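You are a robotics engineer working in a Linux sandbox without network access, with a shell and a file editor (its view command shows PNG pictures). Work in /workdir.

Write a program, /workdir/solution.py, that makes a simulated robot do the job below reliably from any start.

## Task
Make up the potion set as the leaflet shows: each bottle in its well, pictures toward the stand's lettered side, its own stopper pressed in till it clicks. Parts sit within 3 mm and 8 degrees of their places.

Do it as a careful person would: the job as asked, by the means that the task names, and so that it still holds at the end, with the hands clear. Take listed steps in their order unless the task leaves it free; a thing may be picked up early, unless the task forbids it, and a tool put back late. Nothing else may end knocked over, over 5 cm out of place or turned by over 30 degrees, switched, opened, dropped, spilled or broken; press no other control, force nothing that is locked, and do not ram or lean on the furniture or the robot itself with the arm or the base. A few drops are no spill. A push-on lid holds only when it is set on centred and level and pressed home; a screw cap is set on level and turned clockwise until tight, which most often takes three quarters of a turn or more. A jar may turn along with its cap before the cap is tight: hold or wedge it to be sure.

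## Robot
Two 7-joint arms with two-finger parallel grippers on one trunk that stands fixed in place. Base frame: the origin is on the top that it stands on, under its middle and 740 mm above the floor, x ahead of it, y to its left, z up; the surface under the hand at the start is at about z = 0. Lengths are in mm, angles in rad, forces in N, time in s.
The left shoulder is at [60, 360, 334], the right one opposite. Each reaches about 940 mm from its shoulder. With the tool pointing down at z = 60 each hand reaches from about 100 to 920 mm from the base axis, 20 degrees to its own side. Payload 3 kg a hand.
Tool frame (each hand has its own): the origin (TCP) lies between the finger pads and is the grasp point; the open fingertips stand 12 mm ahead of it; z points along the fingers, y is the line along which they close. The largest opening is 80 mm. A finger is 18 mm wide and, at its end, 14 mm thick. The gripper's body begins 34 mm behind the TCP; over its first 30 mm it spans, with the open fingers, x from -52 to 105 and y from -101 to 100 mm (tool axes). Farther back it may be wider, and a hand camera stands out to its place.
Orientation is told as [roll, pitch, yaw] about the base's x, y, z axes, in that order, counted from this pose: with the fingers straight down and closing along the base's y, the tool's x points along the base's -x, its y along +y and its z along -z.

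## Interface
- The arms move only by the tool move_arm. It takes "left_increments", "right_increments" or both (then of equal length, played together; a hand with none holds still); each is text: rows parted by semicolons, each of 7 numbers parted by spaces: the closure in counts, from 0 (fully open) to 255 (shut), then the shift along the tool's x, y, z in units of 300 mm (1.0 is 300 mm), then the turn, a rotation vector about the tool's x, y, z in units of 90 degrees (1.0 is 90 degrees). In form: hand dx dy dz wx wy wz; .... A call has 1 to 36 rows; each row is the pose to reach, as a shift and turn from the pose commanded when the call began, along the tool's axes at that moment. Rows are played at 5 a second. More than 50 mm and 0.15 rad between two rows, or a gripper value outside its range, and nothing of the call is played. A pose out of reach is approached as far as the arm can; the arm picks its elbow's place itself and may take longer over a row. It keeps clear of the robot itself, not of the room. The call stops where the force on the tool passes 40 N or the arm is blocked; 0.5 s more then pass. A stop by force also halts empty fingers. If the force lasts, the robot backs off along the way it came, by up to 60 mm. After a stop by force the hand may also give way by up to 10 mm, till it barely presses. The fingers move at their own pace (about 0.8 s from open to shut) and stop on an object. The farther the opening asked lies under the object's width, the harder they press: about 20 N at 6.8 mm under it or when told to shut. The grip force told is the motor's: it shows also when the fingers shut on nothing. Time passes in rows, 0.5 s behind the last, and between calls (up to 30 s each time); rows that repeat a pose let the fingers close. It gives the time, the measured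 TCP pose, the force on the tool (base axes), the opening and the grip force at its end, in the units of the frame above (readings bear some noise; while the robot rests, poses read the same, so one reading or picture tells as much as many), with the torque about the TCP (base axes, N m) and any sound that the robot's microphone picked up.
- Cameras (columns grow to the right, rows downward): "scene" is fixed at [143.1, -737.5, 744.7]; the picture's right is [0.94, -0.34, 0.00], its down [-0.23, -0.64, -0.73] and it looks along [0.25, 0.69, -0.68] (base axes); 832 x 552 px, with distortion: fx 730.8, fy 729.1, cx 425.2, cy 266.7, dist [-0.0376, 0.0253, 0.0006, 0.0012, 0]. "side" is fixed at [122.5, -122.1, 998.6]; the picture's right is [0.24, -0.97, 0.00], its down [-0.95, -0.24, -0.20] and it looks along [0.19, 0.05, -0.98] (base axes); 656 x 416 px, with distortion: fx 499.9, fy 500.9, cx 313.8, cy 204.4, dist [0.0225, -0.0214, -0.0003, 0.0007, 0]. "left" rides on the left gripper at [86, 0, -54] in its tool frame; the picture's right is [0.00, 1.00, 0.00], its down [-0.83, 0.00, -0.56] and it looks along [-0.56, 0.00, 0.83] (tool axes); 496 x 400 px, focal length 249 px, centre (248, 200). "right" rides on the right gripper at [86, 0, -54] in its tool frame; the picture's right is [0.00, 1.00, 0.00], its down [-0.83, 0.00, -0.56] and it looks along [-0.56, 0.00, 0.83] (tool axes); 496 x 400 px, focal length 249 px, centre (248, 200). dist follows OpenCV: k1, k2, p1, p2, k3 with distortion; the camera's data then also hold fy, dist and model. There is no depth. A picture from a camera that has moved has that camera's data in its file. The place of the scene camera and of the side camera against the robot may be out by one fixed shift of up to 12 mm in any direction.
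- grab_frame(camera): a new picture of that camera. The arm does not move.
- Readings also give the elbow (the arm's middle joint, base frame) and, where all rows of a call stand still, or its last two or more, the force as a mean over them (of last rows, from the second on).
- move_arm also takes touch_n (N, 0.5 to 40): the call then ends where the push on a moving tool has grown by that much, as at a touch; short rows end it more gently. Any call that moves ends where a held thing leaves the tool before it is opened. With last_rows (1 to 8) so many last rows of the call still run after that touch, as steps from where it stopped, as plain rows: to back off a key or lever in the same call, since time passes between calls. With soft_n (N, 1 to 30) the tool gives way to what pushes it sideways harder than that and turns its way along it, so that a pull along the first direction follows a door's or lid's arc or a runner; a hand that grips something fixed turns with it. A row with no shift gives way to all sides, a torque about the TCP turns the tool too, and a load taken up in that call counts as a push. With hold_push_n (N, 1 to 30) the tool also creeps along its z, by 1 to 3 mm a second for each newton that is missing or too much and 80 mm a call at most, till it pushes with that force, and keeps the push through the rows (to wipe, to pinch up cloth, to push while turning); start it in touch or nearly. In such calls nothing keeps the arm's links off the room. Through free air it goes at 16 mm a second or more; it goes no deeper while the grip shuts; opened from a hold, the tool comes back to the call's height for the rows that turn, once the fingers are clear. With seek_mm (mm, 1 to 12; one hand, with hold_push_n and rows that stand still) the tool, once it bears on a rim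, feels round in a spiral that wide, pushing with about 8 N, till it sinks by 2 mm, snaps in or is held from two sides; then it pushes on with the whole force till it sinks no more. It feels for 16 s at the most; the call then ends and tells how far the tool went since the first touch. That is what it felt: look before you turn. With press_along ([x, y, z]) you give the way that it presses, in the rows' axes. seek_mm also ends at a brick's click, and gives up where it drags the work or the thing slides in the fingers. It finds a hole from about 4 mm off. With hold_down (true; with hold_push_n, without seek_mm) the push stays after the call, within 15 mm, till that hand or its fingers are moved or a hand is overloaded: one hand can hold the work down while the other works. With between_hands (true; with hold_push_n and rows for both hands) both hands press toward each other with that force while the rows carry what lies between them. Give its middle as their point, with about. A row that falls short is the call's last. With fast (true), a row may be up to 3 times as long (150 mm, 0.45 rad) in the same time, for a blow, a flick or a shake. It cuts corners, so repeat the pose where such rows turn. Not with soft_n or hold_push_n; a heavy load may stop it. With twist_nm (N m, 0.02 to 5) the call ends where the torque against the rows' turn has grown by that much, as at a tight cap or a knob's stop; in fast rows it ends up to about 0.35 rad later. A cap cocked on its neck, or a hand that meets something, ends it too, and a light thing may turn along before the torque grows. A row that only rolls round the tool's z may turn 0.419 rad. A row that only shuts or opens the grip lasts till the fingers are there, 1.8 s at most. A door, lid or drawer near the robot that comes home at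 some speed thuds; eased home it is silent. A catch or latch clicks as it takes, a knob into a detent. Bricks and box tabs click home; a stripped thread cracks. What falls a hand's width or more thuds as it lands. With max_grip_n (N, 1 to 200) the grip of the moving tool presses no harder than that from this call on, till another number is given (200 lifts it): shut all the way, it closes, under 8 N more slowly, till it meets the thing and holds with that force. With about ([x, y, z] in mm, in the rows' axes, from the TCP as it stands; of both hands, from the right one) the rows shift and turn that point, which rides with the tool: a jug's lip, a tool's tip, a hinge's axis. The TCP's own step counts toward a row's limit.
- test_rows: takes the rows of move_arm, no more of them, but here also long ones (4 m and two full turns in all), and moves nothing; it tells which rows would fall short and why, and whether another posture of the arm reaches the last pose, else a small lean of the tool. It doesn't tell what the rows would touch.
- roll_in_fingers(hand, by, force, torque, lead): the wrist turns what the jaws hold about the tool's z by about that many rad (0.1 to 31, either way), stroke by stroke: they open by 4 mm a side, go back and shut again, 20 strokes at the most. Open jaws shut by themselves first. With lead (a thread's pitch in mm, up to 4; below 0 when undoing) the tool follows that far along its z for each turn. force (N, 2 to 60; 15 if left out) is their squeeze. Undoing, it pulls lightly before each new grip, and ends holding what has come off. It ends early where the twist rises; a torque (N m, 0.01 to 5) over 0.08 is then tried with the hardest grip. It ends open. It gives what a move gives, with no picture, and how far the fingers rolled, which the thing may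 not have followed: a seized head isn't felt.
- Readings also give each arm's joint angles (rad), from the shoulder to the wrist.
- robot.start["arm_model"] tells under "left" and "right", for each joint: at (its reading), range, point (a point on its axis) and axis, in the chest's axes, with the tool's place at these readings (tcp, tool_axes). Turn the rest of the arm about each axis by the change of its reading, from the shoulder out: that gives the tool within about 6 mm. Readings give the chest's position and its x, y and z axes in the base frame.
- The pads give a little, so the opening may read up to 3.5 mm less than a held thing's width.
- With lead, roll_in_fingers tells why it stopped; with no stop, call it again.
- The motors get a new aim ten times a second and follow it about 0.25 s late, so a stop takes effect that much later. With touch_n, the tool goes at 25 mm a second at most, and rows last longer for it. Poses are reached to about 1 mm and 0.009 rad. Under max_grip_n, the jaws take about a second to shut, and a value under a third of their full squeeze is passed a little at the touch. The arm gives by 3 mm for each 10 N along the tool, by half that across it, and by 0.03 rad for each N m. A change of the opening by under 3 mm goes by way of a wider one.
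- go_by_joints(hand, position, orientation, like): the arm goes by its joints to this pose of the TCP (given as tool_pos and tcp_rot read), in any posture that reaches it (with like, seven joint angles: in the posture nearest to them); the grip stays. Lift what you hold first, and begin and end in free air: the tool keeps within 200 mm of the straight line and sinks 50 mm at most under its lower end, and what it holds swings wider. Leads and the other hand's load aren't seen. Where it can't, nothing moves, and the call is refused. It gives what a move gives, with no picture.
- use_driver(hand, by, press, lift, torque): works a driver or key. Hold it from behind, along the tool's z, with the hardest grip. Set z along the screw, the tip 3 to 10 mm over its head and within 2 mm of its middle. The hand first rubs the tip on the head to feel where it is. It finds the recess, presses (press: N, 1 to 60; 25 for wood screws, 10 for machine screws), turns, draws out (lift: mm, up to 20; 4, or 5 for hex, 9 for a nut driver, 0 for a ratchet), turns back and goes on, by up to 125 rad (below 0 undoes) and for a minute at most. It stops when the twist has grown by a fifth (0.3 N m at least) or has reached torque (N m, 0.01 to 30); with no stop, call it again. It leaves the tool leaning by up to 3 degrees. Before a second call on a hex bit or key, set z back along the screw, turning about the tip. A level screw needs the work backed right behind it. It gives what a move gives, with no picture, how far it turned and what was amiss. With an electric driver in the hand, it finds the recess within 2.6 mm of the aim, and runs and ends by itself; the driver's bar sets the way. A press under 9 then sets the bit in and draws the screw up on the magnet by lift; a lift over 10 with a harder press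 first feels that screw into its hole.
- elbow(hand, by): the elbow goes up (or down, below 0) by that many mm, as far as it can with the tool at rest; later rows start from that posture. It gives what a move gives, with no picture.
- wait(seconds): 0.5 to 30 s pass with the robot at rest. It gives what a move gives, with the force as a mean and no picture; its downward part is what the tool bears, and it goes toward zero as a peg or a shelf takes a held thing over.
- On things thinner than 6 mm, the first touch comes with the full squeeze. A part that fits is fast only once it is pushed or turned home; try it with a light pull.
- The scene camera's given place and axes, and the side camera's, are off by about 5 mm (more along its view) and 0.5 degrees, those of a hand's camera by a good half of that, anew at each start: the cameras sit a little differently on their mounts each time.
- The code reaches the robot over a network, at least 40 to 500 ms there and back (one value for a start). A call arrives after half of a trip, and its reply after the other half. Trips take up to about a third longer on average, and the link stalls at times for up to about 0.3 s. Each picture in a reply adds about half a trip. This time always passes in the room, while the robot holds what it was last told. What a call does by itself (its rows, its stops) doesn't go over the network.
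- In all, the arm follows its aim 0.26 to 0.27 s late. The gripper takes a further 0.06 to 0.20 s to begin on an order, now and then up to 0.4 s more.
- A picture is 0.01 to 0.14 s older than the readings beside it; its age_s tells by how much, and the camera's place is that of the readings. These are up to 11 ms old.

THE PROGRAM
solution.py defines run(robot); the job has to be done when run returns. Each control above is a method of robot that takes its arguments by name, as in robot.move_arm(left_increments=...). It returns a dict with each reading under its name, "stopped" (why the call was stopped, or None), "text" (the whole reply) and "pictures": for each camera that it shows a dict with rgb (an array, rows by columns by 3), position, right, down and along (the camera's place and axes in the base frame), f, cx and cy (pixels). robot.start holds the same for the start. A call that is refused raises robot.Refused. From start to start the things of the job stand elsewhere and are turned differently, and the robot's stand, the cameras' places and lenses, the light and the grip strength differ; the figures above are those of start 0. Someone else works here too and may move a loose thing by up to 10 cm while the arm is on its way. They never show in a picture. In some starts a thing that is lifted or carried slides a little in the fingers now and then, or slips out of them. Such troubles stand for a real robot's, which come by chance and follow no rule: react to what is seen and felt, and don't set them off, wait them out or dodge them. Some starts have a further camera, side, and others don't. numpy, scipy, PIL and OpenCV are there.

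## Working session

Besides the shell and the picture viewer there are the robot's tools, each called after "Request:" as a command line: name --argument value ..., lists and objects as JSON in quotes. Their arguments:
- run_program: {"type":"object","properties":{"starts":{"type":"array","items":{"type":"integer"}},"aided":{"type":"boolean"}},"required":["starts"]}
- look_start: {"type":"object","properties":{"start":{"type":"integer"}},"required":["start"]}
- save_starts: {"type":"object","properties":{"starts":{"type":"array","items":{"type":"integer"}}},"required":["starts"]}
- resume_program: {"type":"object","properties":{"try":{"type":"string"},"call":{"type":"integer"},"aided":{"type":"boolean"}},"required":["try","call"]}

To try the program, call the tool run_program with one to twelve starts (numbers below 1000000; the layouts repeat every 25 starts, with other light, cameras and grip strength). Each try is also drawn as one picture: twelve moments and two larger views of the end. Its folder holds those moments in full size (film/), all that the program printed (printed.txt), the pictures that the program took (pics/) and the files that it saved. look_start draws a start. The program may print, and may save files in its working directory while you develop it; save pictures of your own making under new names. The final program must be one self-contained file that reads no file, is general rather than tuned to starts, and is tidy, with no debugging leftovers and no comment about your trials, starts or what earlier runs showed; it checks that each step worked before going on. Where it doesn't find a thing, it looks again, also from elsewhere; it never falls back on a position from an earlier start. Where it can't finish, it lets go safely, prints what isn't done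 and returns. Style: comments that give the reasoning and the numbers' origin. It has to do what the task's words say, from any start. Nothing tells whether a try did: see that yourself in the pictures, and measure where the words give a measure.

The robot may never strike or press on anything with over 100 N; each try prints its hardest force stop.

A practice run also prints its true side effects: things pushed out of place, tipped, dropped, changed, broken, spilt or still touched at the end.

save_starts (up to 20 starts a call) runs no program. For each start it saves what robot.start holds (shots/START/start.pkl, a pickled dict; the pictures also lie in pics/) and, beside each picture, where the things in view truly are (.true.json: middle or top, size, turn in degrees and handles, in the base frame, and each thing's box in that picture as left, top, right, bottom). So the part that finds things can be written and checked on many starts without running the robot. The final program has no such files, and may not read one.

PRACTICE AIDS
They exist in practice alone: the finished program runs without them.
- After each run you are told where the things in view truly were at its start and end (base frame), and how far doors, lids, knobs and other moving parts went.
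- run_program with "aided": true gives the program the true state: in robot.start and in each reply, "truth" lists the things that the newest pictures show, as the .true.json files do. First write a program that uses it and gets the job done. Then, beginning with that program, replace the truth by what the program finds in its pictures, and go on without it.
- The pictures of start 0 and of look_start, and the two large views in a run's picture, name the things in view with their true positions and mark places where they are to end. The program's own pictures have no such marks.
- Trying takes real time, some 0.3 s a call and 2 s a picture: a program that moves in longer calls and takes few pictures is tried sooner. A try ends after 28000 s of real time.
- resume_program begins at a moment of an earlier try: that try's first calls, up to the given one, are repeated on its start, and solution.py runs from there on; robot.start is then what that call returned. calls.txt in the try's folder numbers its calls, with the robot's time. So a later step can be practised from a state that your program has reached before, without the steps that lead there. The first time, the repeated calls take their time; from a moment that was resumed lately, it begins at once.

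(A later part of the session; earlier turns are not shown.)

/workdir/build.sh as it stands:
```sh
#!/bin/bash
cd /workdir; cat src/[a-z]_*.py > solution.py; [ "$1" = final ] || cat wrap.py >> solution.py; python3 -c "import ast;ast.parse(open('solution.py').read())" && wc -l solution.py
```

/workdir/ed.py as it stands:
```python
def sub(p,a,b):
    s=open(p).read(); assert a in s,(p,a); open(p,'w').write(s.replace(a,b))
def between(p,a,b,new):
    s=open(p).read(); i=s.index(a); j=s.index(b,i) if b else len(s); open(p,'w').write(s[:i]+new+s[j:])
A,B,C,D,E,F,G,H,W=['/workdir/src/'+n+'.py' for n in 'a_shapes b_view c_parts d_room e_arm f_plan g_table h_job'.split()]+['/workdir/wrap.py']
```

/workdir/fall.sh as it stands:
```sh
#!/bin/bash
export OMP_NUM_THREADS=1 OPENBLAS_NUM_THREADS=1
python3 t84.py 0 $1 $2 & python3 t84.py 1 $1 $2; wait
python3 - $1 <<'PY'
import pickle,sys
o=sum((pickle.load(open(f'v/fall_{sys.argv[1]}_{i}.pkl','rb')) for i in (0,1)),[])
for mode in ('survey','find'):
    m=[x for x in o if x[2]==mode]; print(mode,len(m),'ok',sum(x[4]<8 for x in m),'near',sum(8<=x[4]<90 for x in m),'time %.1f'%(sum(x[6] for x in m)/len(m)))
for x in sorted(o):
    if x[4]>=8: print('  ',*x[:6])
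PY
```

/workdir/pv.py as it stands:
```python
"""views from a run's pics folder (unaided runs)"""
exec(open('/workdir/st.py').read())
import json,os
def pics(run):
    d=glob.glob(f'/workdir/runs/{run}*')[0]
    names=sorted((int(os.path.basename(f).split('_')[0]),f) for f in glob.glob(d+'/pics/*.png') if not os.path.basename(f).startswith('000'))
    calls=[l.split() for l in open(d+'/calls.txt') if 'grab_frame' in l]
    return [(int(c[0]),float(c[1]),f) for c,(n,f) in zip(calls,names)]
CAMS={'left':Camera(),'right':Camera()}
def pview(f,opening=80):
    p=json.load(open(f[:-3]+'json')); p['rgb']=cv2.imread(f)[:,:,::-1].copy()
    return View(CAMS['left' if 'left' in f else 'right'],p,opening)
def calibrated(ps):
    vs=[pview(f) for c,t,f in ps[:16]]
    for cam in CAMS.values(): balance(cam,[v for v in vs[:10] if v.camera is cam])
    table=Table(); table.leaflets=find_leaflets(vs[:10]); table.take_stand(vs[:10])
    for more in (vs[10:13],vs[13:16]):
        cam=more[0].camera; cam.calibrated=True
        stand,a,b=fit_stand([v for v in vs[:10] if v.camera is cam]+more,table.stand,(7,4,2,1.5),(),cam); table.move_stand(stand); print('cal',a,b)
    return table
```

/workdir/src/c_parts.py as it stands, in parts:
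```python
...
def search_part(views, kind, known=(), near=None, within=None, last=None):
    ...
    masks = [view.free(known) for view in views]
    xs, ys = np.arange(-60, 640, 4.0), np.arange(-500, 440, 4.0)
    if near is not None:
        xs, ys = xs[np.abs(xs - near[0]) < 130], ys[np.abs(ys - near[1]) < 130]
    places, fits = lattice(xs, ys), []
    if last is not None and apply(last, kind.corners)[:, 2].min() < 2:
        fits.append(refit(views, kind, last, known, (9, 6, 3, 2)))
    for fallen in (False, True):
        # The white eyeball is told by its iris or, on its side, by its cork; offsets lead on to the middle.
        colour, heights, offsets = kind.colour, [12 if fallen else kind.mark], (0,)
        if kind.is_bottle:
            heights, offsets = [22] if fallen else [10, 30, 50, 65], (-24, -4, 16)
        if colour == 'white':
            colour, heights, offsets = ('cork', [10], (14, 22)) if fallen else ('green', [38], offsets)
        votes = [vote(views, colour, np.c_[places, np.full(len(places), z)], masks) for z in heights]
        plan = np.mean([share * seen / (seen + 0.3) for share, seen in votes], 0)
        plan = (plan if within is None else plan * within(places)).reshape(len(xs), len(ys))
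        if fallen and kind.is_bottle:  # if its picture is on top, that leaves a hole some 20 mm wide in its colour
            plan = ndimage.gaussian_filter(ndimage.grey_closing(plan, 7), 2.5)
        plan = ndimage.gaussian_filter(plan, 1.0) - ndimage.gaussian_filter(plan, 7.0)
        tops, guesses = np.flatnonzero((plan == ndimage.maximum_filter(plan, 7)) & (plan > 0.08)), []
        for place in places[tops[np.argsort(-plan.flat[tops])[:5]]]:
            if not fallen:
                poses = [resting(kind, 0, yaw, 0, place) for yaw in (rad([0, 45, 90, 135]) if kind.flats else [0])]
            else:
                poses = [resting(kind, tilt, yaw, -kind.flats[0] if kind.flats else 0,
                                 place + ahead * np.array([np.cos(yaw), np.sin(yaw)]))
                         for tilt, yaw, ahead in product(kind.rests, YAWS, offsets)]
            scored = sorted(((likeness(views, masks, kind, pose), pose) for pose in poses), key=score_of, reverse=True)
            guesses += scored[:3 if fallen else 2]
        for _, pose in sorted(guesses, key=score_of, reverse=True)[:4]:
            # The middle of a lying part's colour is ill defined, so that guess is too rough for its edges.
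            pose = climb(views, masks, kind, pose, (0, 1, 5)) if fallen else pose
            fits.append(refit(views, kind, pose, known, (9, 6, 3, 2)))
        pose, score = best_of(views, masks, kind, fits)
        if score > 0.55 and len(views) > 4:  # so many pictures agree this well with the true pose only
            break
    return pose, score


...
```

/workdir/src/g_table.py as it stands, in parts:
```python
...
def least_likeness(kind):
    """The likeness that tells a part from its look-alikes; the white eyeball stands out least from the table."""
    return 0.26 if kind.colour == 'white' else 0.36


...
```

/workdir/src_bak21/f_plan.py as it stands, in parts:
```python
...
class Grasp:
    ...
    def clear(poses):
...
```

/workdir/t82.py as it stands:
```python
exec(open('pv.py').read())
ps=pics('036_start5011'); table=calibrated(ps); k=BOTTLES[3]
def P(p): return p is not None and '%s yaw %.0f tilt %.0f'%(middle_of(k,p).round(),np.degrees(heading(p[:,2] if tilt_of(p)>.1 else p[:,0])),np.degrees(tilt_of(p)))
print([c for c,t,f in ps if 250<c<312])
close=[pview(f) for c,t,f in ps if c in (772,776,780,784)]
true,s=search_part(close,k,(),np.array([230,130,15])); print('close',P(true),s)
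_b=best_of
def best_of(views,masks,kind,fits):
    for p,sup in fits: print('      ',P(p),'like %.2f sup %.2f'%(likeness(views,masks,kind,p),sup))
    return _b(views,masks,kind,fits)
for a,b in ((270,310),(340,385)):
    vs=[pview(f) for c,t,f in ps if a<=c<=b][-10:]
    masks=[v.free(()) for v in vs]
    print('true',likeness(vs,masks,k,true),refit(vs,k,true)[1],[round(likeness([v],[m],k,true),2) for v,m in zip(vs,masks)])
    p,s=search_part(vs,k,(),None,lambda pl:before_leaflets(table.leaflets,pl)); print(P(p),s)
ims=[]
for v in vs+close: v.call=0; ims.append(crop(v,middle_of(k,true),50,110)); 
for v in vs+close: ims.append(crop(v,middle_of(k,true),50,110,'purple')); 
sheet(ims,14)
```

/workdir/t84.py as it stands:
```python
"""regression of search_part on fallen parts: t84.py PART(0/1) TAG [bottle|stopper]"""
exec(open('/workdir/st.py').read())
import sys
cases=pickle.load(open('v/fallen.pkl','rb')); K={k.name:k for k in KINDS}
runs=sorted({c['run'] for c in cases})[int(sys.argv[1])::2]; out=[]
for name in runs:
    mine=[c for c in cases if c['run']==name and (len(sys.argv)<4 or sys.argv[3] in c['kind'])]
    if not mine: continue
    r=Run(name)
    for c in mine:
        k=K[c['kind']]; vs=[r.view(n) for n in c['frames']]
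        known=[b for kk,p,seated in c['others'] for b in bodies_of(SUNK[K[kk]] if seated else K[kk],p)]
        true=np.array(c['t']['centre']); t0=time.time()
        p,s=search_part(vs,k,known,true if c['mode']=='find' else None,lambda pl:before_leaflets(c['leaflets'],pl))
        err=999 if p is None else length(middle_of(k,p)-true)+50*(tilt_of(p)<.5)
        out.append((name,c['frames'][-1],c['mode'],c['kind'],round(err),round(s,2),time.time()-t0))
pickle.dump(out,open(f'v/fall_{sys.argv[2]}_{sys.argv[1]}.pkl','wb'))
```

```bash
cd /workdir; cat src/g_table.py; cat src/h_job.py
```

```text
# ------------------------------------------------- what is known of the table

STAND_SKIN = lattice(np.linspace(-114, 114, 30), np.linspace(-30, 30, 9), [STAND_TOP - 1])


def least_likeness(kind):
    """The likeness that tells a part from its look-alikes; the white eyeball stands out least from the table."""
    return 0.26 if kind.colour == 'white' else 0.36


def middle_of(kind, pose):
    return apply(pose, [0, 0, kind.height / 2])


class Table:
    """Where everything was last seen."""

    def __init__(self):
        self.stand = None
        self.at = {}         # each part's pose
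        self.sure = set()    # the loose parts whose pose is beyond doubt
        self.shown = {}      # the pictures of each part since it last moved
        self.seated = set()  # the parts that are in their places
        self.mistaken = {kind: [] for kind in KINDS}  # where close pictures have not shown a part
        self.leaflets, self.clutter = [], np.zeros((0, 3))

    def home(self, kind):
        """The part's place in the finished set."""
        if kind.is_bottle:
            return self.stand @ WELLS[BOTTLES.index(kind)]
        return self.at[PARTNER[kind]] @ SEAT

    def loose(self):
        return [kind for kind in KINDS if kind in self.at and kind not in self.seated]

    def ahead(self, kind):
        """The table as it will be when this part's turn comes."""
        later = copy(self)
        later.at, later.seated = dict(self.at), set(self.seated)
        for earlier in KINDS[:KINDS.index(kind)]:
            if earlier not in later.seated:
                later.at[earlier] = later.home(earlier)
                later.seated.add(earlier)
        return later

    def move_stand(self, stand):
        """Take a new measure of the stand; what is seated goes along."""
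        for kind in self.seated:
            self.at[kind] = stand @ inverse(self.stand) @ self.at[kind]
        self.stand = stand

    def shape(self, kind):
        pose = self.at[kind]
        in_well = kind.is_bottle and length(pose[:3, 3] - self.home(kind)[:3, 3]) < 6
        return SUNK[kind] if in_well or kind in self.seated else kind

    def bodies(self, *without):
        return [body for kind, pose in self.at.items() if kind not in without
                for body in bodies_of(self.shape(kind), pose)]

    def things(self, *without):
        rows = [balls(leaflet_points(self.leaflets), 8), balls(self.clutter, 2)]
        rows += [balls(apply(pose, kind.skin), 1) for kind, pose in self.at.items() if kind not in without]
        return np.vstack(rows + ([] if self.stand is None else [balls(apply(self.stand, STAND_SKIN), 1)]))

    def follow_stand(self, views, hiders=()):
        """Measure the stand again by its gold lines.  Gives whether it is still there, or None if that doesn't show."""
        stand, agree, visible = fit_stand(views, self.stand, hiders=self.bodies() + list(hiders))
        if agree > max(8, 0.45 * visible):
            self.move_stand(stand)
            return True
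        return False if visible > 18 and agree < 0.25 * visible and not self.shows_set(views) else None

    def shows_set(self, views):
        """Bottles in their wells hide the gold lines, but vouch for the stand themselves."""
        for kind in self.seated.intersection(BOTTLES):
            masks = [view.free(in_front(view, self.bodies(kind), self.at[kind][:3, 3])) for view in views]
            if likeness(views, masks, SUNK[kind], self.at[kind]) > 0.5 * least_likeness(kind):
                return True
        return False

    def take_stand(self, views):
        """Find the stand, first where it was.  Gives whether it was found."""
        if self.stand is not None and self.follow_stand(views):
            return True
        stand = find_stand(views)
        if stand is not None:
            self.move_stand(stand)
        return stand is not None or self.shows_set(views)

    def take_parts(self, views):
        """Find every loose part anew, the most telling first: bottles before stoppers, and the white one last."""
        for top, under in PARTNER.items():
            if under in self.seated and top not in self.seated:
                pose, score = search_well(views, under, self.bodies(under), self.at[under])
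                if score < 0.5 * least_likeness(under) or tilt_of(pose) > 0.1:
                    self.seated.remove(under)
        before, self.at = self.at, {kind: self.at[kind] for kind in self.seated}
        for kind in sorted(KINDS, key=least_likeness, reverse=True):
            if kind not in self.seated:
                self.search(kind, views, before.get(kind))
                if kind in self.at and tilt_of(self.at[kind]) > 0.1:
                    self.sure.discard(kind)  # how a fallen part lies shows only from close by

    def search(self, kind, views, last, near=None):
        """Take the best match for a part, if there is any; a poor one still tells where to look."""
        def within(places):
            untried = [length(places - place[:2]) > 30 for place in self.mistaken[kind][-3:] if near is None]
            return np.all([before_leaflets(self.leaflets, places)] + untried, 0)

        pose, score = search_part(views, kind, self.bodies(kind), near, within, last)
        if near is not None:
            # With more freedom a fit always gets a little better, so it has to be clearly better.
            propped, propped_score = search_propped(views, kind, self.bodies(kind), near)
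            if propped_score > 1.15 * score:
                pose, score = propped, propped_score
        if kind.is_bottle:
            sunk_pose, sunk_score = search_well(views, kind, self.bodies(kind), self.home(kind))
            if sunk_score > 0.9 * score:
                pose, score = sunk_pose, sunk_score
        self.at.pop(kind, None)
        self.sure.discard(kind)
        if score > 0.4 * least_likeness(kind):
            self.at[kind], self.shown[kind] = pose, list(views)
        if score > least_likeness(kind):
            self.sure.add(kind)
            self.mistaken[kind].clear()

    def matches(self, kind, view, pose, support):
        """A good half of the outline is proof enough; in the hand's shadow the colours may be too dark to tell."""
        mask = view.free(in_front(view, self.bodies(kind), pose[:3, 3]))
        return support > 0.55 or (support > 0.2 and likeness([view], [mask], self.shape(kind), pose)
                                  > 0.5 * least_likeness(kind))

    def follow(self, kind, view):
        """Measure a part again from close by.  Gives whether it is still where it was."""
        pose, support = refit([view], self.shape(kind), self.at[kind], self.bodies(kind))
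        if not self.matches(kind, view, pose, support):
            return False
        self.at[kind] = pose
        self.shown[kind].append(view)
        return True

    def sits(self, kind, view):
        """Whether the picture shows a seated bottle upright and at its full depth."""
        about = frame(origin=self.at[kind][:3, 3])
        pose, support = fit_part([view], SUNK[kind], self.at[kind], (0.8, 0.8, 3, 0.01, 0.01, 1e-6), about,
                                 (4, 2, 1), self.bodies(kind))
        return self.matches(kind, view, pose, support) and pose[2, 3] - self.at[kind][2, 3] < 5

    def label(self, kind):
        """The turn that brings a bottle's picture to -y (None while in doubt), and each turn with its odds."""
        turns, evidence, seen = label_evidence(self.shown[kind], kind, self.at[kind], self.bodies(kind))
        best = evidence.argmax()
        sure = evidence[best] > 0.4 * seen[best] and seen[best] > (0.4 if kind.flats else 0.9)
        # A picture that is on none of the other sides is on this one.
        sure |= bool(kind.flats) and np.sort(evidence)[-2] < -0.4 and evidence[best] > -0.05
        return turns[best] if sure else None, turns, np.exp(3 * np.clip(evidence, -1, 1))

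    def free_spots(self, kind):
        """Three places in the middle of the table, in easy reach of both arms, that are far from everything."""
        places, spots = lattice(np.arange(210, 451, 10), np.arange(-240, 141, 10)), []
        room = cKDTree(self.things(kind)[:, :2]).query(places)[0]
        worth = np.minimum(room, 100) - 0.03 * length(places - self.at[kind][:2, 3])
        for _ in range(3):
            spots.append(places[worth.argmax()])
            worth[length(places - spots[-1]) < 70] = -np.inf
        return spots


# ------------------------------------------------------------------- the job

# Camera places (x, y, z) and pitches that together show all the table within reach, each bit at least twice.
SURVEY = {'left': [(300, 270, 380, 0), (300, 70, 380, 0), (260, 30, 340, 0.6), (170, 120, 330, 0.7),
                   (260, 230, 340, 0.6)],
          'right': [(300, -330, 380, 0), (300, -130, 380, 0), (260, -100, 340, 0.6), (170, -140, 330, 0.7),
                    (260, -300, 340, 0.6)]}
TOUCH = 4.0  # well above the force reading's noise of 0.6 N
ATTEMPTS = (16, 6)  # for each part; a bottle that falls in a tight place takes five, and may fall again
ARM_STIFFNESS = 2.6  # N for each mm that the tool is pushed up
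FINGERTIPS = [(-9, 0, 12), (9, 0, 12)]  # their two edges, in the tool frame


class Astray(Setback):
    """Only the part at hand has moved, so a look round its last place will do."""


class Stuck(Setback):
    """The hand can't get at the part as things stand."""


def apart_from(views, point):
    """A cost for each direction from the point that favours sides it has not been seen from, and steep views."""
    taken = [unit(view.pose[:3, 3] - point) for view in views]
    return lambda ways: sum(12 * np.exp(-(length(ways - way) / 0.6) ** 2) for way in taken) + 5 * (1 - ways[:, 2])


class Job:
    def __init__(self, robot):
        self.arms = [Arm(robot, 'left'), Arm(robot, 'right')]
        self.arm = self.arms[1]  # the one at work; the other is parked
        self.table = Table()
        self.lost = True         # whether the table needs a survey
        self.stuck = False       # whether the last step found no way to its part
        self.attempts = {}       # how many steps each part has left
        self.load = None         # the part in the hand
        self.held = None         # its pose in the tool frame
        self.origin = None       # where it was taken from
        self.failures = []       # arms and tool poses that did not work for the part at hand
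        self.put_aside = set()   # the parts that were moved to make room
        self.free = set()        # those that the set will not shut in, as of the last survey

    # ---- getting about

    def other(self, arm):
        return self.arms[arm is self.arms[0]]

    def obstacles(self, arm, things=None):
        things = self.table.things() if things is None else things
        return np.vstack([POST, arm.base(), self.other(arm).parked_body(), things])

    def check(self, stop):
        """A move must have run to its end, with the part still in the hand."""
        kind = self.load
        if kind and self.arm.opening < 10:
            self.load = None
            raise Setback(f'the {kind.name} slipped from the fingers')
        if stop:
            raise Setback(f'the {self.arm.side} arm stopped: {stop}')

    def travel(self, goal, then=()):
        """Go to the goal by a clear way, if the arm can also reach the poses after it.  Gives whether it went."""
        arm = self.arm
        load = None if self.load is None else apply(self.held, self.load.skin)
        beyond = 0  # ways that got there, but not on from there
        for way in routes(arm, arm.pose, goal, max(arm.opening, arm.order), self.obstacles(arm), load):
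            rows = thinned(way, 36 - len(then))
            reached = arm.reached(rows + list(then))
            if reached < len(rows) + len(then):
                beyond += reached >= len(rows) - 2
                if beyond > 1:
                    break
                continue
            # The robot places the elbow row by row, so the very rows are checked too, one call's worth at a time.
            for first in range(0, len(way), 36):
                batch = way[first:first + 36]
                if arm.reached(batch) < len(batch):
                    break
                self.check(arm.play(batch))
            else:
                return arm.is_at(way[-1])
            if first:  # the other ways begin where the arm no longer is
                break
        return False

    def untwist(self):
        """Going by the joints swings the hand about, so it begins at the hub or above the leaflets."""
        arm = self.arm
        if self.travel(arm.hub) or self.travel(raised(arm.pose, max(0, 320 - arm.pose[2, 3]))):
            arm.swing(arm.hub)

    def park(self):
        arm = self.arm
        if not arm.is_at(arm.park):
            self.untwist()
            if arm.is_at(arm.hub):
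                arm.swing(arm.park)
        if not (arm.is_at(arm.park) or self.travel(arm.park)):
            raise Setback(f'the {arm.side} arm has no way out')

    def use(self, arm):
        """Make this arm the one at work, in a posture that leaves its joints room.  The hands are empty."""
        if arm is not self.arm:
            self.park()
            self.arm = arm
            arm.swing(arm.hub)
        elif arm.twisted:
            self.untwist()

    def look_at(self, point, wish, arms=None, distances=(190, 250)):
        """Take a picture of a point; wish gives a cost for each direction from the point to the camera."""
        poses = viewpoints(point, distances)
        eyes = (poses @ HAND_CAMERA)[:, :3, 3] - point
        options = []
        for arm in arms or self.arms:
            turning = np.abs([arm.fold(pose)[3] for pose in poses] - arm.fold(arm.pose)[3])
            costs = (wish(unit(eyes)) + length(eyes) / 100 + 0.7 * turning + 6 * (arm is not self.arm)
                     + 25 * hidden(poses, point) + discomfort(arm, poses, 80, self.obstacles(arm), 12))
            options += [(costs[i], arm, poses[i]) for i in np.argsort(costs)[:24:4] if np.isfinite(costs[i])]
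        for _, arm, pose in sorted(options, key=lambda option: option[0]):
            self.use(arm)
            if self.travel(pose):
                return arm.look()
        raise Setback('there is no place to look from')

    # ---- finding things

    def survey(self):
        """Look over the whole table with both hands, and find everything on it."""
        table, views = self.table, []
        for arm in sorted(self.arms, key=lambda arm: arm is not self.arm):
            self.use(arm)
            arm.order, own = 80.0, []
            for *eye, pitch in SURVEY[arm.side]:
                if self.travel(tool_pose(eye, 0, pitch) @ shift(*-HAND_CAMERA[:3, 3])):
                    own.append(arm.look())
            if not arm.camera.calibrated:
                balance(arm.camera, own)
            views += own
        table.leaflets = table.leaflets or find_leaflets(views)
< truncated lines 313-394 >
...other, pose):
            return length((table.at[other] - pose)[:2, 3])

        for other in others:
            if other not in self.free and min(distance(other, table.home(bottle)) for bottle in BOTTLES) < 150:
                if self.tightness(other, table.ahead(other)) > max(2.5, self.tightness(other, table) + 1):
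                    return other
                self.free.add(other)
        near = [other for other in others if stuck and distance(other, table.at[kind]) < 130]
        return min(near, key=lambda other: distance(other, table.at[kind]), default=None)

    def approach(self, kind, ready):
        """Bring the open hand over the part, for the best move that can be carried through."""
        planner = Planner(kind, self.table, {arm: self.obstacles(arm, self.table.things(kind)) for arm in self.arms})
        for move in planner.choices(ready, self.arm, self.failures):
            arm, take, give = move.arm, planner.pose @ move.grasp.tool, move.goal @ move.grasp.tool
            carry = planner.carry(move)
            if carry:
                self.use(arm)
                arm.order = move.opening
                if self.travel(raised(take, HOVER), [take, *thinned(carry, 12), give, raised(give, HOVER + 20)]):
                    return move
            self.failures += [(arm, take), (arm, give)]
        raise Stuck(f'there is no way to take the {kind.name}')

    # ---- taking

    def come_down(self, aim, heights):
        """Come down in stages, with a picture and a correction before each; aim gives the tool's goal from a picture.

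        Friction puts the arm up to 1.5 mm aside as it starts to sink, so only a
        correction made on the way down holds.  Gives whether the tool touched anything.
        """
        for height in heights:
            view = self.arm.look()
            stop = self.arm.slide(raised(aim(view), height), 4, view.tool, touch_n=TOUCH)
            self.check(None)
            if stop:
                return True
        return False

    def take(self, kind, move):
        arm, table, grasp = self.arm, self.table, move.grasp

        def aim(view):
            self.follow(kind, view)
            return table.at[kind] @ grasp.tool

        self.failures.append((arm, table.at[kind] @ grasp.tool))  # until it has worked
        if self.come_down(aim, (HOVER - 8, 15, 0)):
            raise Astray(f'the fingers met something on the way to the {kind.name}')
        view = arm.look()
        off = (inverse(aim(view)) @ view.tool)[:3, 3]
        if length(off) > 7:  # a joint at its end makes the arm fall short without a stop
            raise Astray(f'the fingers did not get round the {kind.name}')
        arm.set_opening(0)
        # The pads give by about 1 mm.  A fallen part may also turn between them, which is no matter on a free spot.
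        lenient = not move.final and tilt_of(table.at[kind]) > 0.5
        if arm.opening < 12 if lenient else abs(arm.opening - grasp.width + 1) > 3:
            arm.set_opening(move.opening)
            raise Astray(f'the fingers did not close on the {kind.name} as they should')
        # The pads centre the part and square it up; along them it stays where it was seen.
        self.load, self.held = kind, shift(-off[0], 0, -off[2]) @ inverse(grasp.tool)
        self.origin = replace(move, goal=table.at.pop(kind), final=False)
        table.sure.discard(kind)
        self.check(arm.rise(LIFT + (WELL_DEPTH if self.origin.goal[2, 3] > 2 else 0), 7))
        if self.in_hand(arm.look()) > LIFT / 2:
            raise Astray(f'the {kind.name} slid in the fingers')

    def fit_held(self, view, drop=0, swing=0.0):
        """Fit the held part, starting so much lower.  Gives the fit's merit, its support and the part's pose."""
        kind, hiders, up = self.load, self.table.bodies(), view.tool[2, :3]
        ahead = unit(np.cross([0, 1, 0], up))
        slack, reaches = ((2, 0.5, 4, swing, swing, swing), (9, 6, 3, 1.5, 1)) if swing else (
            (0.6, 0.3, 4, 0.02, 0.035, 0.04), (6, 3, 1.5, 1))
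        held, support = fit_part([view], kind, shift(*-drop * up) @ self.held, slack,
                                 frame(np.c_[ahead, np.cross(up, ahead), up]), reaches, hiders, held=True)
        # Seen from above, an outline that is too low still finds edges, but leaves some of the colour outside.
        mask = view.free(in_front(view, hiders, (view.tool @ held)[:3, 3]))
        return support + likeness([view], [mask], kind, view.tool @ held) - 0.08 * (drop > 0), support, held

    def in_hand(self, view):
        """Measure the held part again.  Gives how far it has moved in the fingers.

        A part slides down under its weight, a little or all the way to its top, and seldom swings.  One picture
        tells distance poorly, so the measure is taken only if the foot has moved across the line of sight, or turned.
        """
        before = self.held[:3, 3]
        _, support, held = max((self.fit_held(view, drop) for drop in (0, 7, 14, 21, 28)), key=score_of)
        across = length(np.cross(held[:3, 3] - before, unit(before - HAND_CAMERA[:3, 3])))
        if support > 0.35 and (across > 1.3 or abs(turn_between(self.held, held)[2]) > rad(2.5)):
            self.held = held
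        return length(self.held[:3, 3] - before)

    def has_swung(self, view):
        """Whether the held part is clearly askew, as a round head can get.  It would jam in its neck or well."""
        merit, _, held = self.fit_held(view, swing=0.3)
        return merit > self.fit_held(view)[0] + 0.5 and held[:3, 2] @ self.held[:3, 2] < np.cos(rad(8))

    # ---- placing

    def measure_home(self, kind, view):
        """Measure the stand again, or the bottle that a stopper is for."""
        table = self.table
        carried = bodies_of(kind, view.tool @ self.held)
        if kind.is_bottle:
            if table.follow_stand([view], carried) is False:
                raise Setback('the stand is not where it was')
        else:
            under = PARTNER[kind]
            # A bottle has 0.8 mm of play in its well, and each press shifts the light stand a little.
            pose, support = fit_part([view], SUNK[under], table.at[under], (1, 1, 1e-3, 1e-6, 1e-6, 1e-6), None,
                                     (4, 2, 1, 1), table.bodies(under) + carried)
            if support < 0.33:
                raise Setback(f'the {under.name} is not where it was')
            table.at[under] = pose
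        return table.home(kind)

    def press(self):
        """Press a stopper that is in its neck until it clicks.  From 20 N on it would slide between the pads."""
        arm = self.arm
        for _ in range(8):
            if arm.clicked or arm.push > 15:
                break
            arm.rise(-2, 1)
        if arm.push > 3:
            arm.rise(arm.push / ARM_STIFFNESS, 2)
        return arm.clicked

    def press_home(self, opening):
        """Press; fingertips that may have come down on the bottle's lip take hold again 4 mm higher."""
        arm = self.arm
        if not self.press() and apply(inverse(self.held), FINGERTIPS)[:, 2].min() < PLUG_LENGTH + 3:
            part = arm.pose @ self.held
            arm.set_opening(opening)
            arm.rise(4, 2)
            arm.set_opening(0)
            self.held = inverse(arm.pose) @ part
            self.check(None)
            self.press()
        return arm.clicked

    def insert(self, kind, move):
        """Lower the held part into its well or neck.  Gives its pose there."""
        arm, table = self.arm, self.table
        turn, goal = inverse(table.home(kind)) @ move.goal, move.goal
        depth = depth_of(kind)

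        def aim(view):
            nonlocal goal
            self.in_hand(view)
            if self.has_swung(view):
                raise Astray(f'the {kind.name} has swung in the fingers')
            goal = self.measure_home(kind, view) @ turn
            return goal @ inverse(self.held)

        def short():
            return (arm.pose @ self.held)[2, 3] - goal[2, 3]

        def sink():
            """Gives whether the part went home."""
            arm.rise(-short() - 5, 1.5, touch_n=TOUCH)
            self.check(None)
            if short() < -3.5 and not arm.clicked:
                raise Setback(f'the {kind.name} met nothing where it should sit')
            inside = short() < 0.55 * depth
            return inside if kind.is_bottle else arm.clicked or (inside and self.press_home(move.opening))

        arm.clicked = False
        for _ in range(3):
            self.come_down(aim, depth + np.array([9, 5, 2.5]))
            if sink():
                return goal
            # It bears on the rim, so the robot feels round for the hole.
            arm.play([arm.pose] * 2, hold_push_n=10, seek_mm=3, press_along=(-arm.pose[2, :3]).tolist())
            if sink():
                return goal
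            self.check(arm.rise(depth + 12 - short(), 5))
        self.failures.append((arm, goal @ move.grasp.tool))
        raise Setback(f'the {kind.name} does not go in')

    def lower(self, by):
        """Go down until the held part touches.  The fingertips stay off the table, where they would jam on opening."""
        self.arm.rise(-min(by, apply(self.arm.pose, FINGERTIPS)[:, 2].min() - 2.5), 1.5, touch_n=TOUCH)

    def set_down(self, move):
        """Lower the held part onto the table."""
        def aim(view):
            self.in_hand(view)
            return move.goal @ inverse(self.held)

        self.come_down(aim, [6])
        self.lower((self.arm.pose @ self.held)[2, 3] - move.goal[2, 3] + 5)
        self.check(None)
        return move.goal

    def place(self, kind, move):
        arm, table = self.arm, self.table
        if not self.travel(raised(move.goal @ inverse(self.held), move.entry(kind))):
            raise Setback(f'there is no way to carry the {kind.name}')
        table.at[kind] = self.insert(kind, move) if move.final else self.set_down(move)
        table.shown[kind] = []
        if move.final:
            table.seated.add(kind)
        arm.set_opening(move.opening)
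        self.load = None
        self.check(arm.rise(HOVER, 10))
        if move.final and kind.is_bottle:
            self.inspect(kind)

    def inspect(self, kind):
        """Check that a bottle is down in its well with its picture to the front; if not, it counts as loose again."""
        table, view = self.table, self.arm.look()
        table.follow_stand([view])
        if not table.sits(kind, view):
            table.seated.discard(kind)
            raise Setback(f'the {kind.name} is not down in its well, or the stand has moved')
        table.follow(kind, view)
        # The stand's front may face an arm's base; the picture's place is then known from before the move only.
        with suppress(Astray):
            self.find_label(kind, 1, expected=True)
        # 8 degrees are allowed, and the picture's direction is measured to about 2.
        # Only the round bottle can be a little off: the other wells hold theirs straight.
        if length(turn_between(table.at[kind], table.stand)) > rad(25 if kind.flats else 5.5):
            table.seated.discard(kind)

    # ---- the whole job

    def bring(self, kind, aside=False):
        """One move of a part: to its place if it is ready for that, else to a free spot."""
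        table = self.table
        if kind not in table.sure:
            self.find(kind)
        # Where a fallen bottle's picture is shows best once it stands in the open.
        ready = not aside and (not kind.is_bottle or (tilt_of(table.at[kind]) < 0.1 and self.find_label(kind, 5)))
        move = self.approach(kind, ready)
        self.take(kind, move)
        self.place(kind, move)
        # A move that leaves the part much where it was is not worth repeating, and what failed there will fail again.
        if move.final or length((move.goal - self.origin.goal)[:3, 3]) > 40:
            self.failures.clear()
        if kind not in table.seated:
            self.find(kind)

    def back_off(self):
        """After a setback: put back what the hand holds, and rise clear of everything."""
        with suppress(Setback):
            if self.load:
                self.place(self.load, self.origin)
        arm = self.arm
        with suppress(Setback):
            if self.load:
                self.lower(np.inf)
                arm.set_opening(self.origin.opening)
                self.load = None
            arm.rise(max(0, 130 - arm.pose[2, 3]), 15)

    def attempt(self, kind):
        """One step toward a part's place: a survey, a move of what is in its way, or a move of its own."""
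        table, other = self.table, None
        stuck, self.stuck = self.stuck, False
        try:
            if self.lost or kind not in table.at:
                self.survey()
            self.lost = False
            if kind is not self.next_part():  # the survey has shown that an earlier step is undone
                return
            if kind not in table.at:
                raise Setback(f'the {kind.name} is not to be seen')
            other = self.in_the_way(kind, stuck)
            if other:
                self.put_aside.add(other)
            self.bring(other or kind, aside=bool(other))
        except (Setback, ValueError) as setback:  # the latter comes of a fit to pictures that show nothing
            print(f'Setback: {setback}.')
            table.sure.discard(other or kind)
            self.lost, self.stuck = not isinstance(setback, Astray), isinstance(setback, Stuck)
            self.back_off()

    def next_part(self):
        """The first part in the leaflet's order that is not in place, and has not been given up."""
        seated = self.table.seated
        return next((kind for kind in KINDS if kind not in seated and self.attempts[kind] > 0
                     and (kind.is_bottle or PARTNER[kind] in seated)), None)

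    def work(self):
        """Seat all parts.  One that was given up gets a second turn at the end, when the table is emptier."""
        for attempts in ATTEMPTS:
            self.attempts = dict.fromkeys(KINDS, attempts)
            while kind := self.next_part():
                self.attempt(kind)
                self.attempts[kind] -= 2 if self.stuck else 1

    def begin(self):
        """Both hands start over the table: they rise above everything on it, and one makes room for the other."""
        with suppress(Setback):
            for arm in self.arms:
                arm.rise(max(0, 370 - arm.pose[2, 3]), 35)
            self.travel(self.arm.park)
            self.use(self.other(self.arm))

    def finish(self):
        with suppress(Setback):
            self.park()
        undone = [kind.name for kind in KINDS if kind not in self.table.seated]
        print('Not in place: ' + ', '.join(undone) + '.' if undone else 'The potion set is made up.')


def run(robot):
    job = Job(robot)
    job.begin()
    job.work()
    job.finish()
```

```bash
cd /workdir; python3 - <<'E'
exec(open('ed.py').read())
sub(C,"heights, offsets = [22] if fallen","heights, offsets = [12] if fallen")
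E
./build.sh; (time ./fall.sh comb12 bottle) 2>&1 | tail -14; python3 t82.py | grep -v "^   " | tail -4
```

```text
2279 solution.py
   024_start111 258 survey oval bottle 8 0.45
   024_start111 270 find oval bottle 8 0.27
   024_start111 274 find oval bottle 9 0.47
   024_start117 277 survey square bottle 18 0.54
   032_start3010 462 find six-sided bottle 17 0.38
   032_start3010 517 find six-sided bottle 16 0.38
   034_start4020 187 survey oval bottle 306 0.14
   034_start4020 304 survey oval bottle 330 0.16
   034_start4020 312 find oval bottle 23 0.23
   034_start4020 316 find oval bottle 17 0.24

real	3m41.371s
user	4m44.983s
sys	0m1.757s
true 0.30991646188780864 0.26227291843382183 [np.float64(0.31), np.float64(0.23), np.float64(0.17), 0.0, np.float64(0.23), np.float64(0.14), np.float64(0.36), np.float64(0.31), np.float64(0.33)]
[244. 105.  15.] yaw -170 tilt 90 0.4606018505715792
true 0.3315334019595559 0.24749614907175033 [np.float64(0.34), np.float64(0.2), np.float64(0.35), np.float64(0.29), np.float64(0.33), 0.0, np.float64(0.32), np.float64(0.23), np.float64(0.16), 0.0]
[244. 105.  15.] yaw -170 tilt 90 0.4858084026180279
```

```bash
cd /workdir; python3 - <<'E'
exec(open('ed.py').read())
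sub(C,"[10, 30, 50, 65], (-24, -4, 16)","[10, 30, 50, 65], (-24, -12, 4, 16)")
sub(C,"""        for _, pose in sorted(guesses, key=score_of, reverse=True)[:4]:
            # The middle""","""        for _, pose in sorted(guesses, key=score_of, reverse=True)[:6 if fallen else 4]:
            # The middle""")
sub(C,"guesses += scored[:3 if fallen else 2]","guesses += scored[:4 if fallen else 2]")
E
./build.sh; (time ./fall.sh comb4 bottle) 2>&1 | tail -16; python3 t82.py | grep -v "^   " | tail -5 | cut -c1-90
```

```text
2279 solution.py
survey 65 ok 61 near 2 time 2.1
find 200 ok 198 near 2 time 1.0
   024_start111 254 survey oval bottle 8 0.35
   024_start111 258 survey oval bottle 8 0.45
   024_start111 270 find oval bottle 8 0.41
   024_start111 274 find oval bottle 9 0.47
   034_start4020 187 survey oval bottle 306 0.14
   034_start4020 304 survey oval bottle 330 0.16

real	4m34.748s
user	5m44.997s
sys	0m2.499s
close [265. 109.  35.] yaw 12 tilt 0 0.23976617083930074
true 0.30991646188780864 0.26227291843382183 [np.float64(0.31), np.float64(0.23), np.float
[244. 105.  15.] yaw -170 tilt 90 0.4606018505715792
true 0.3315334019595559 0.24749614907175033 [np.float64(0.34), np.float64(0.2), np.float64
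[244. 105.  15.] yaw -170 tilt 90 0.4858084026180279
```

```bash
cd /workdir; cp src/c_parts.py v/c_comb4.py; python3 - <<'E'
exec(open('ed.py').read())
sub(C,"""        if fallen and kind.is_bottle:  # if its picture is on top, that leaves a hole some 20 mm wide in its colour
            plan = ndimage.gaussian_filter(ndimage.grey_closing(plan, 7), 2.5)
""","")
E
./build.sh; (time ./fall.sh off4 bottle) 2>&1 | tail -16; python3 t82.py | grep -v "^   " | tail -5 | cut -c1-90
```

```text
2277 solution.py
survey 65 ok 60 near 3 time 2.7
find 200 ok 198 near 2 time 1.6
   024_start111 254 survey oval bottle 8 0.35
   024_start111 258 survey oval bottle 8 0.46
   024_start111 274 find oval bottle 9 0.47
   034_start4020 187 survey oval bottle 306 0.14
   034_start4020 209 survey oval bottle 16 0.39
   034_start4020 304 survey oval bottle 330 0.16
   034_start4020 355 find oval bottle 80 0.25

real	6m29.188s
user	8m9.409s
sys	0m3.829s
close [244. 105.  15.] yaw -170 tilt 90 0.6067163741175425
true 0.5079245529168723 0.7420277768810247 [np.float64(0.41), np.float64(0.45), np.float64
[244. 105.  15.] yaw -170 tilt 90 0.46093405752231875
true 0.5336674156696067 0.7558870925335719 [np.float64(0.45), np.float64(0.22), np.float64
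[244. 105.  15.] yaw -170 tilt 90 0.48552010691796293
```

```bash
cd /workdir; python3 - <<'E'
exec(open('ed.py').read())
sub(C,"""        # The white eyeball is told by its iris or, on its side, by its cork; offsets lead on to the middle.
        colour, heights, offsets = kind.colour, [12 if fallen else kind.mark], (0,)
        if kind.is_bottle:
            heights, offsets = [12] if fallen else [10, 30, 50, 65], (-24, -12, 4, 16)
        if colour == 'white':
""","""        # The offsets lead from where the colour is densest to the part's middle.
        colour, heights, offsets = kind.colour, [12 if fallen else kind.mark], (0,)
        if kind.is_bottle:  # one that lies with its picture on top shows its colour at the two ends only
            heights, offsets = heights if fallen else [10, 30, 50, 65], (-24, -12, 4, 16)
        elif colour == 'white':  # the eyeball is told by its iris or, on its side, by its cork
""")
sub(G,"""        if score > least_likeness(kind):
            self.sure.add(kind)
            self.mistaken[kind].clear()
""","""        if score > least_likeness(kind):
            self.sure.add(kind)
        if kind in self.sure or (kind not in self.at and near is None):  # with no other place left, all count again
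            self.mistaken[kind].clear()
""")
E
./build.sh; sed -n '/def survey/,/def approach/p' src/h_job.py; (time ./fall.sh off4 stopper) 2>&1 | tail -16
```

```text
2278 solution.py
    def survey(self):
        """Look over the whole table with both hands, and find everything on it."""
        table, views = self.table, []
        for arm in sorted(self.arms, key=lambda arm: arm is not self.arm):
            self.use(arm)
            arm.order, own = 80.0, []
            for *eye, pitch in SURVEY[arm.side]:
                if self.travel(tool_pose(eye, 0, pitch) @ shift(*-HAND_CAMERA[:3, 3])):
                    own.append(arm.look())
            if not arm.camera.calibrated:
                balance(arm.camera, own)
            views += own
        table.leaflets = table.leaflets or find_leaflets(views)
        if not table.take_stand(views):
            raise Setback('the stand is not to be seen')
        for arm in sorted(self.arms, key=lambda arm: arm is not self.arm):
            if not arm.camera.calibrated:
                views += self.calibrate(arm, [view for view in views if view.camera is arm.camera])
        table.take_parts(views)
        self.free.clear()
        table.clutter = find_clutter(views, table.bodies() + [apply(table.stand, STAND_CORNERS)], table.leaflets)

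    def calibrate(self, arm, views):
        """Find how the arm's camera sits on its mount, from three more pictures of the stand from different sides."""
        centre, more = apply(self.table.stand, [0, 0, STAND_TOP]), []
        for _ in range(3):
            more.append(self.look_at(centre, apart_from(more, centre), [arm], (230,)))
        arm.camera.calibrated = True
        stand, agree, visible = fit_stand(views + more, self.table.stand, (7, 4, 2, 1.5), (), arm.camera)
        if agree < 0.4 * visible:
            arm.camera.mount, arm.camera.calibrated = frame(), False
            raise Setback('the stand is not where it was')
        self.table.move_stand(stand)
        return more

    def find(self, kind):
        """Make sure of a loose part with close pictures from several sides, and follow it if it has moved."""
        table, views = self.table, []
        near = point = middle_of(kind, table.at[kind])
        for _ in range(6):
            # A part that was pushed may be 100 mm away, so the first pictures are from farther off.
            views.append(self.look_at(point, apart_from(views, point), distances=(240 if len(views) < 2 else 180,)))
            if len(views) > 1:
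                table.search(kind, views[-4:], table.at.get(kind), near)
                point = middle_of(kind, table.at[kind]) if kind in table.at else near
                if kind in table.sure and (len(views) > 3 or tilt_of(table.at[kind]) < 0.1):
                    return
        table.at.pop(kind, None)
        table.mistaken[kind].append(near)
        raise Setback(f'the {kind.name} is not to be seen')

    def follow(self, kind, view):
        if not self.table.follow(kind, view):
            raise Astray(f'the {kind.name} is not where it was')

    def find_label(self, kind, looks, expected=False):
        """Look at a bottle from new sides until it is clear where its picture is, and turn its frame to suit.

        With expected, it is looked for first where the frame has it now.  Gives whether it was found.
        """
        table = self.table
        for look in range(looks + 1):
            turn, turns, odds = table.label(kind)
            if turn is not None:
                table.at[kind] = table.at[kind] @ spin('z', turn)
            if turn is not None or look == looks:
                return turn is not None
            odds = odds * (1 + 20 * expected * (np.abs(wrap(turns)) < 0.3))
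            sides = np.array([-(table.at[kind] @ spin('z', turn))[:3, 1] for turn in turns])
            middle = middle_of(kind, table.at[kind])
            apart = apart_from([view for view in table.shown[kind] if view.depth(middle) < 280], middle)

            def wish(ways, sides=sides, odds=odds, apart=apart):
                return -25 * ramp(ways @ sides.T, 0.25, 0.75) @ odds / odds.sum() + 0.3 * apart(ways)

            self.follow(kind, self.look_at(middle, wish))

    # ---- making room, and getting at a part

    def tightness(self, kind, table):
        """How hard it is to get the hand round a part at all, on this table."""
        grasps = grasps_of(kind)
        poses = table.at[kind] @ np.array([grasp.tool for grasp in grasps])
        opening = min(grasp.width for grasp in grasps if grasp.cost < 4) + 2 * FINGER_GAP
        return min(discomfort(arm, poses, opening, self.obstacles(arm, table.things(kind))).min() for arm in self.arms)

    def in_the_way(self, kind, stuck):
        """A part that has to be put aside first, or None.

        That is one which the growing set would shut in or, if this part is stuck, its nearest loose neighbour.
        """
        table = self.table
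        others = [other for other in table.loose() if other is not kind and other not in self.put_aside]

        def distance(other, pose):
            return length((table.at[other] - pose)[:2, 3])

        for other in others:
            if other not in self.free and min(distance(other, table.home(bottle)) for bottle in BOTTLES) < 150:
                if self.tightness(other, table.ahead(other)) > max(2.5, self.tightness(other, table) + 1):
                    return other
                self.free.add(other)
        near = [other for other in others if stuck and distance(other, table.at[kind]) < 130]
        return min(near, key=lambda other: distance(other, table.at[kind]), default=None)

    def approach(self, kind, ready):
find 104 ok 101 near 1 time 0.9
   024_start117 277 survey eyeball stopper 235 0.15
   024_start117 579 survey eyeball stopper 420 0.15
   024_start117 625 find eyeball stopper 999 0.0
   024_start117 707 survey eyeball stopper 420 0.15
   024_start117 784 survey eyeball stopper 16 0.28
   024_start117 856 survey eyeball stopper 214 0.15
   024_start117 912 find eyeball stopper 999 0.0
   024_start117 967 survey eyeball stopper 420 0.16
   024_start117 1061 survey eyeball stopper 225 0.15
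   024_start117 1073 find eyeball stopper 9 0.28
   024_start117 1135 survey eyeball stopper 11 0.26

real	3m49.259s
user	5m26.637s
sys	0m7.875s
```

```bash
cd /workdir; ./build.sh final; awk 'length>120' solution.py | wc -l; python3 -m pyflakes solution.py 2>&1 | head; grep -n -i -E "truth|debug|start [0-9]|open\(|pickle|trial|earlier run" solution.py | head; diff final_v1.py solution.py; cp solution.py final_v2.py; md5sum solution.py
```

```text
2173 solution.py
0
python3.13: No module named pyflakes
672,675c672,677
<         # The white eyeball is told by its iris or, on its side, by its cork.
<         colour, heights = kind.colour, [12] if fallen else [10, 30, 50, 65] if kind.is_bottle else [kind.mark]
<         if colour == 'white':
<             colour, heights = ('cork', [10]) if fallen else ('green', [38])
---
>         # The offsets lead from where the colour is densest to the part's middle.
>         colour, heights, offsets = kind.colour, [12 if fallen else kind.mark], (0,)
>         if kind.is_bottle:  # one that lies with its picture on top shows its colour at the two ends only
>             heights, offsets = heights if fallen else [10, 30, 50, 65], (-24, -12, 4, 16)
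>         elif colour == 'white':  # the eyeball is told by its iris or, on its side, by its cork
>             colour, heights, offsets = ('cork', [10], (14, 22)) if fallen else ('green', [38], offsets)
687c689
<                          for tilt, yaw, ahead in product(kind.rests, YAWS, (14, 22) if kind.colour == 'white' else [0])]
---
>                          for tilt, yaw, ahead in product(kind.rests, YAWS, offsets)]
689,690c691,692
<             guesses += scored[:3 if fallen else 2]
<         for _, pose in sorted(guesses, key=score_of, reverse=True)[:4]:
---
>             guesses += scored[:4 if fallen else 2]
>         for _, pose in sorted(guesses, key=score_of, reverse=True)[:6 if fallen else 4]:
1463a1466
>         if kind in self.sure or (kind not in self.at and near is None):  # with no other place left, all count again
4562ecd502495289d1afd987bdc6e10b  solution.py
```

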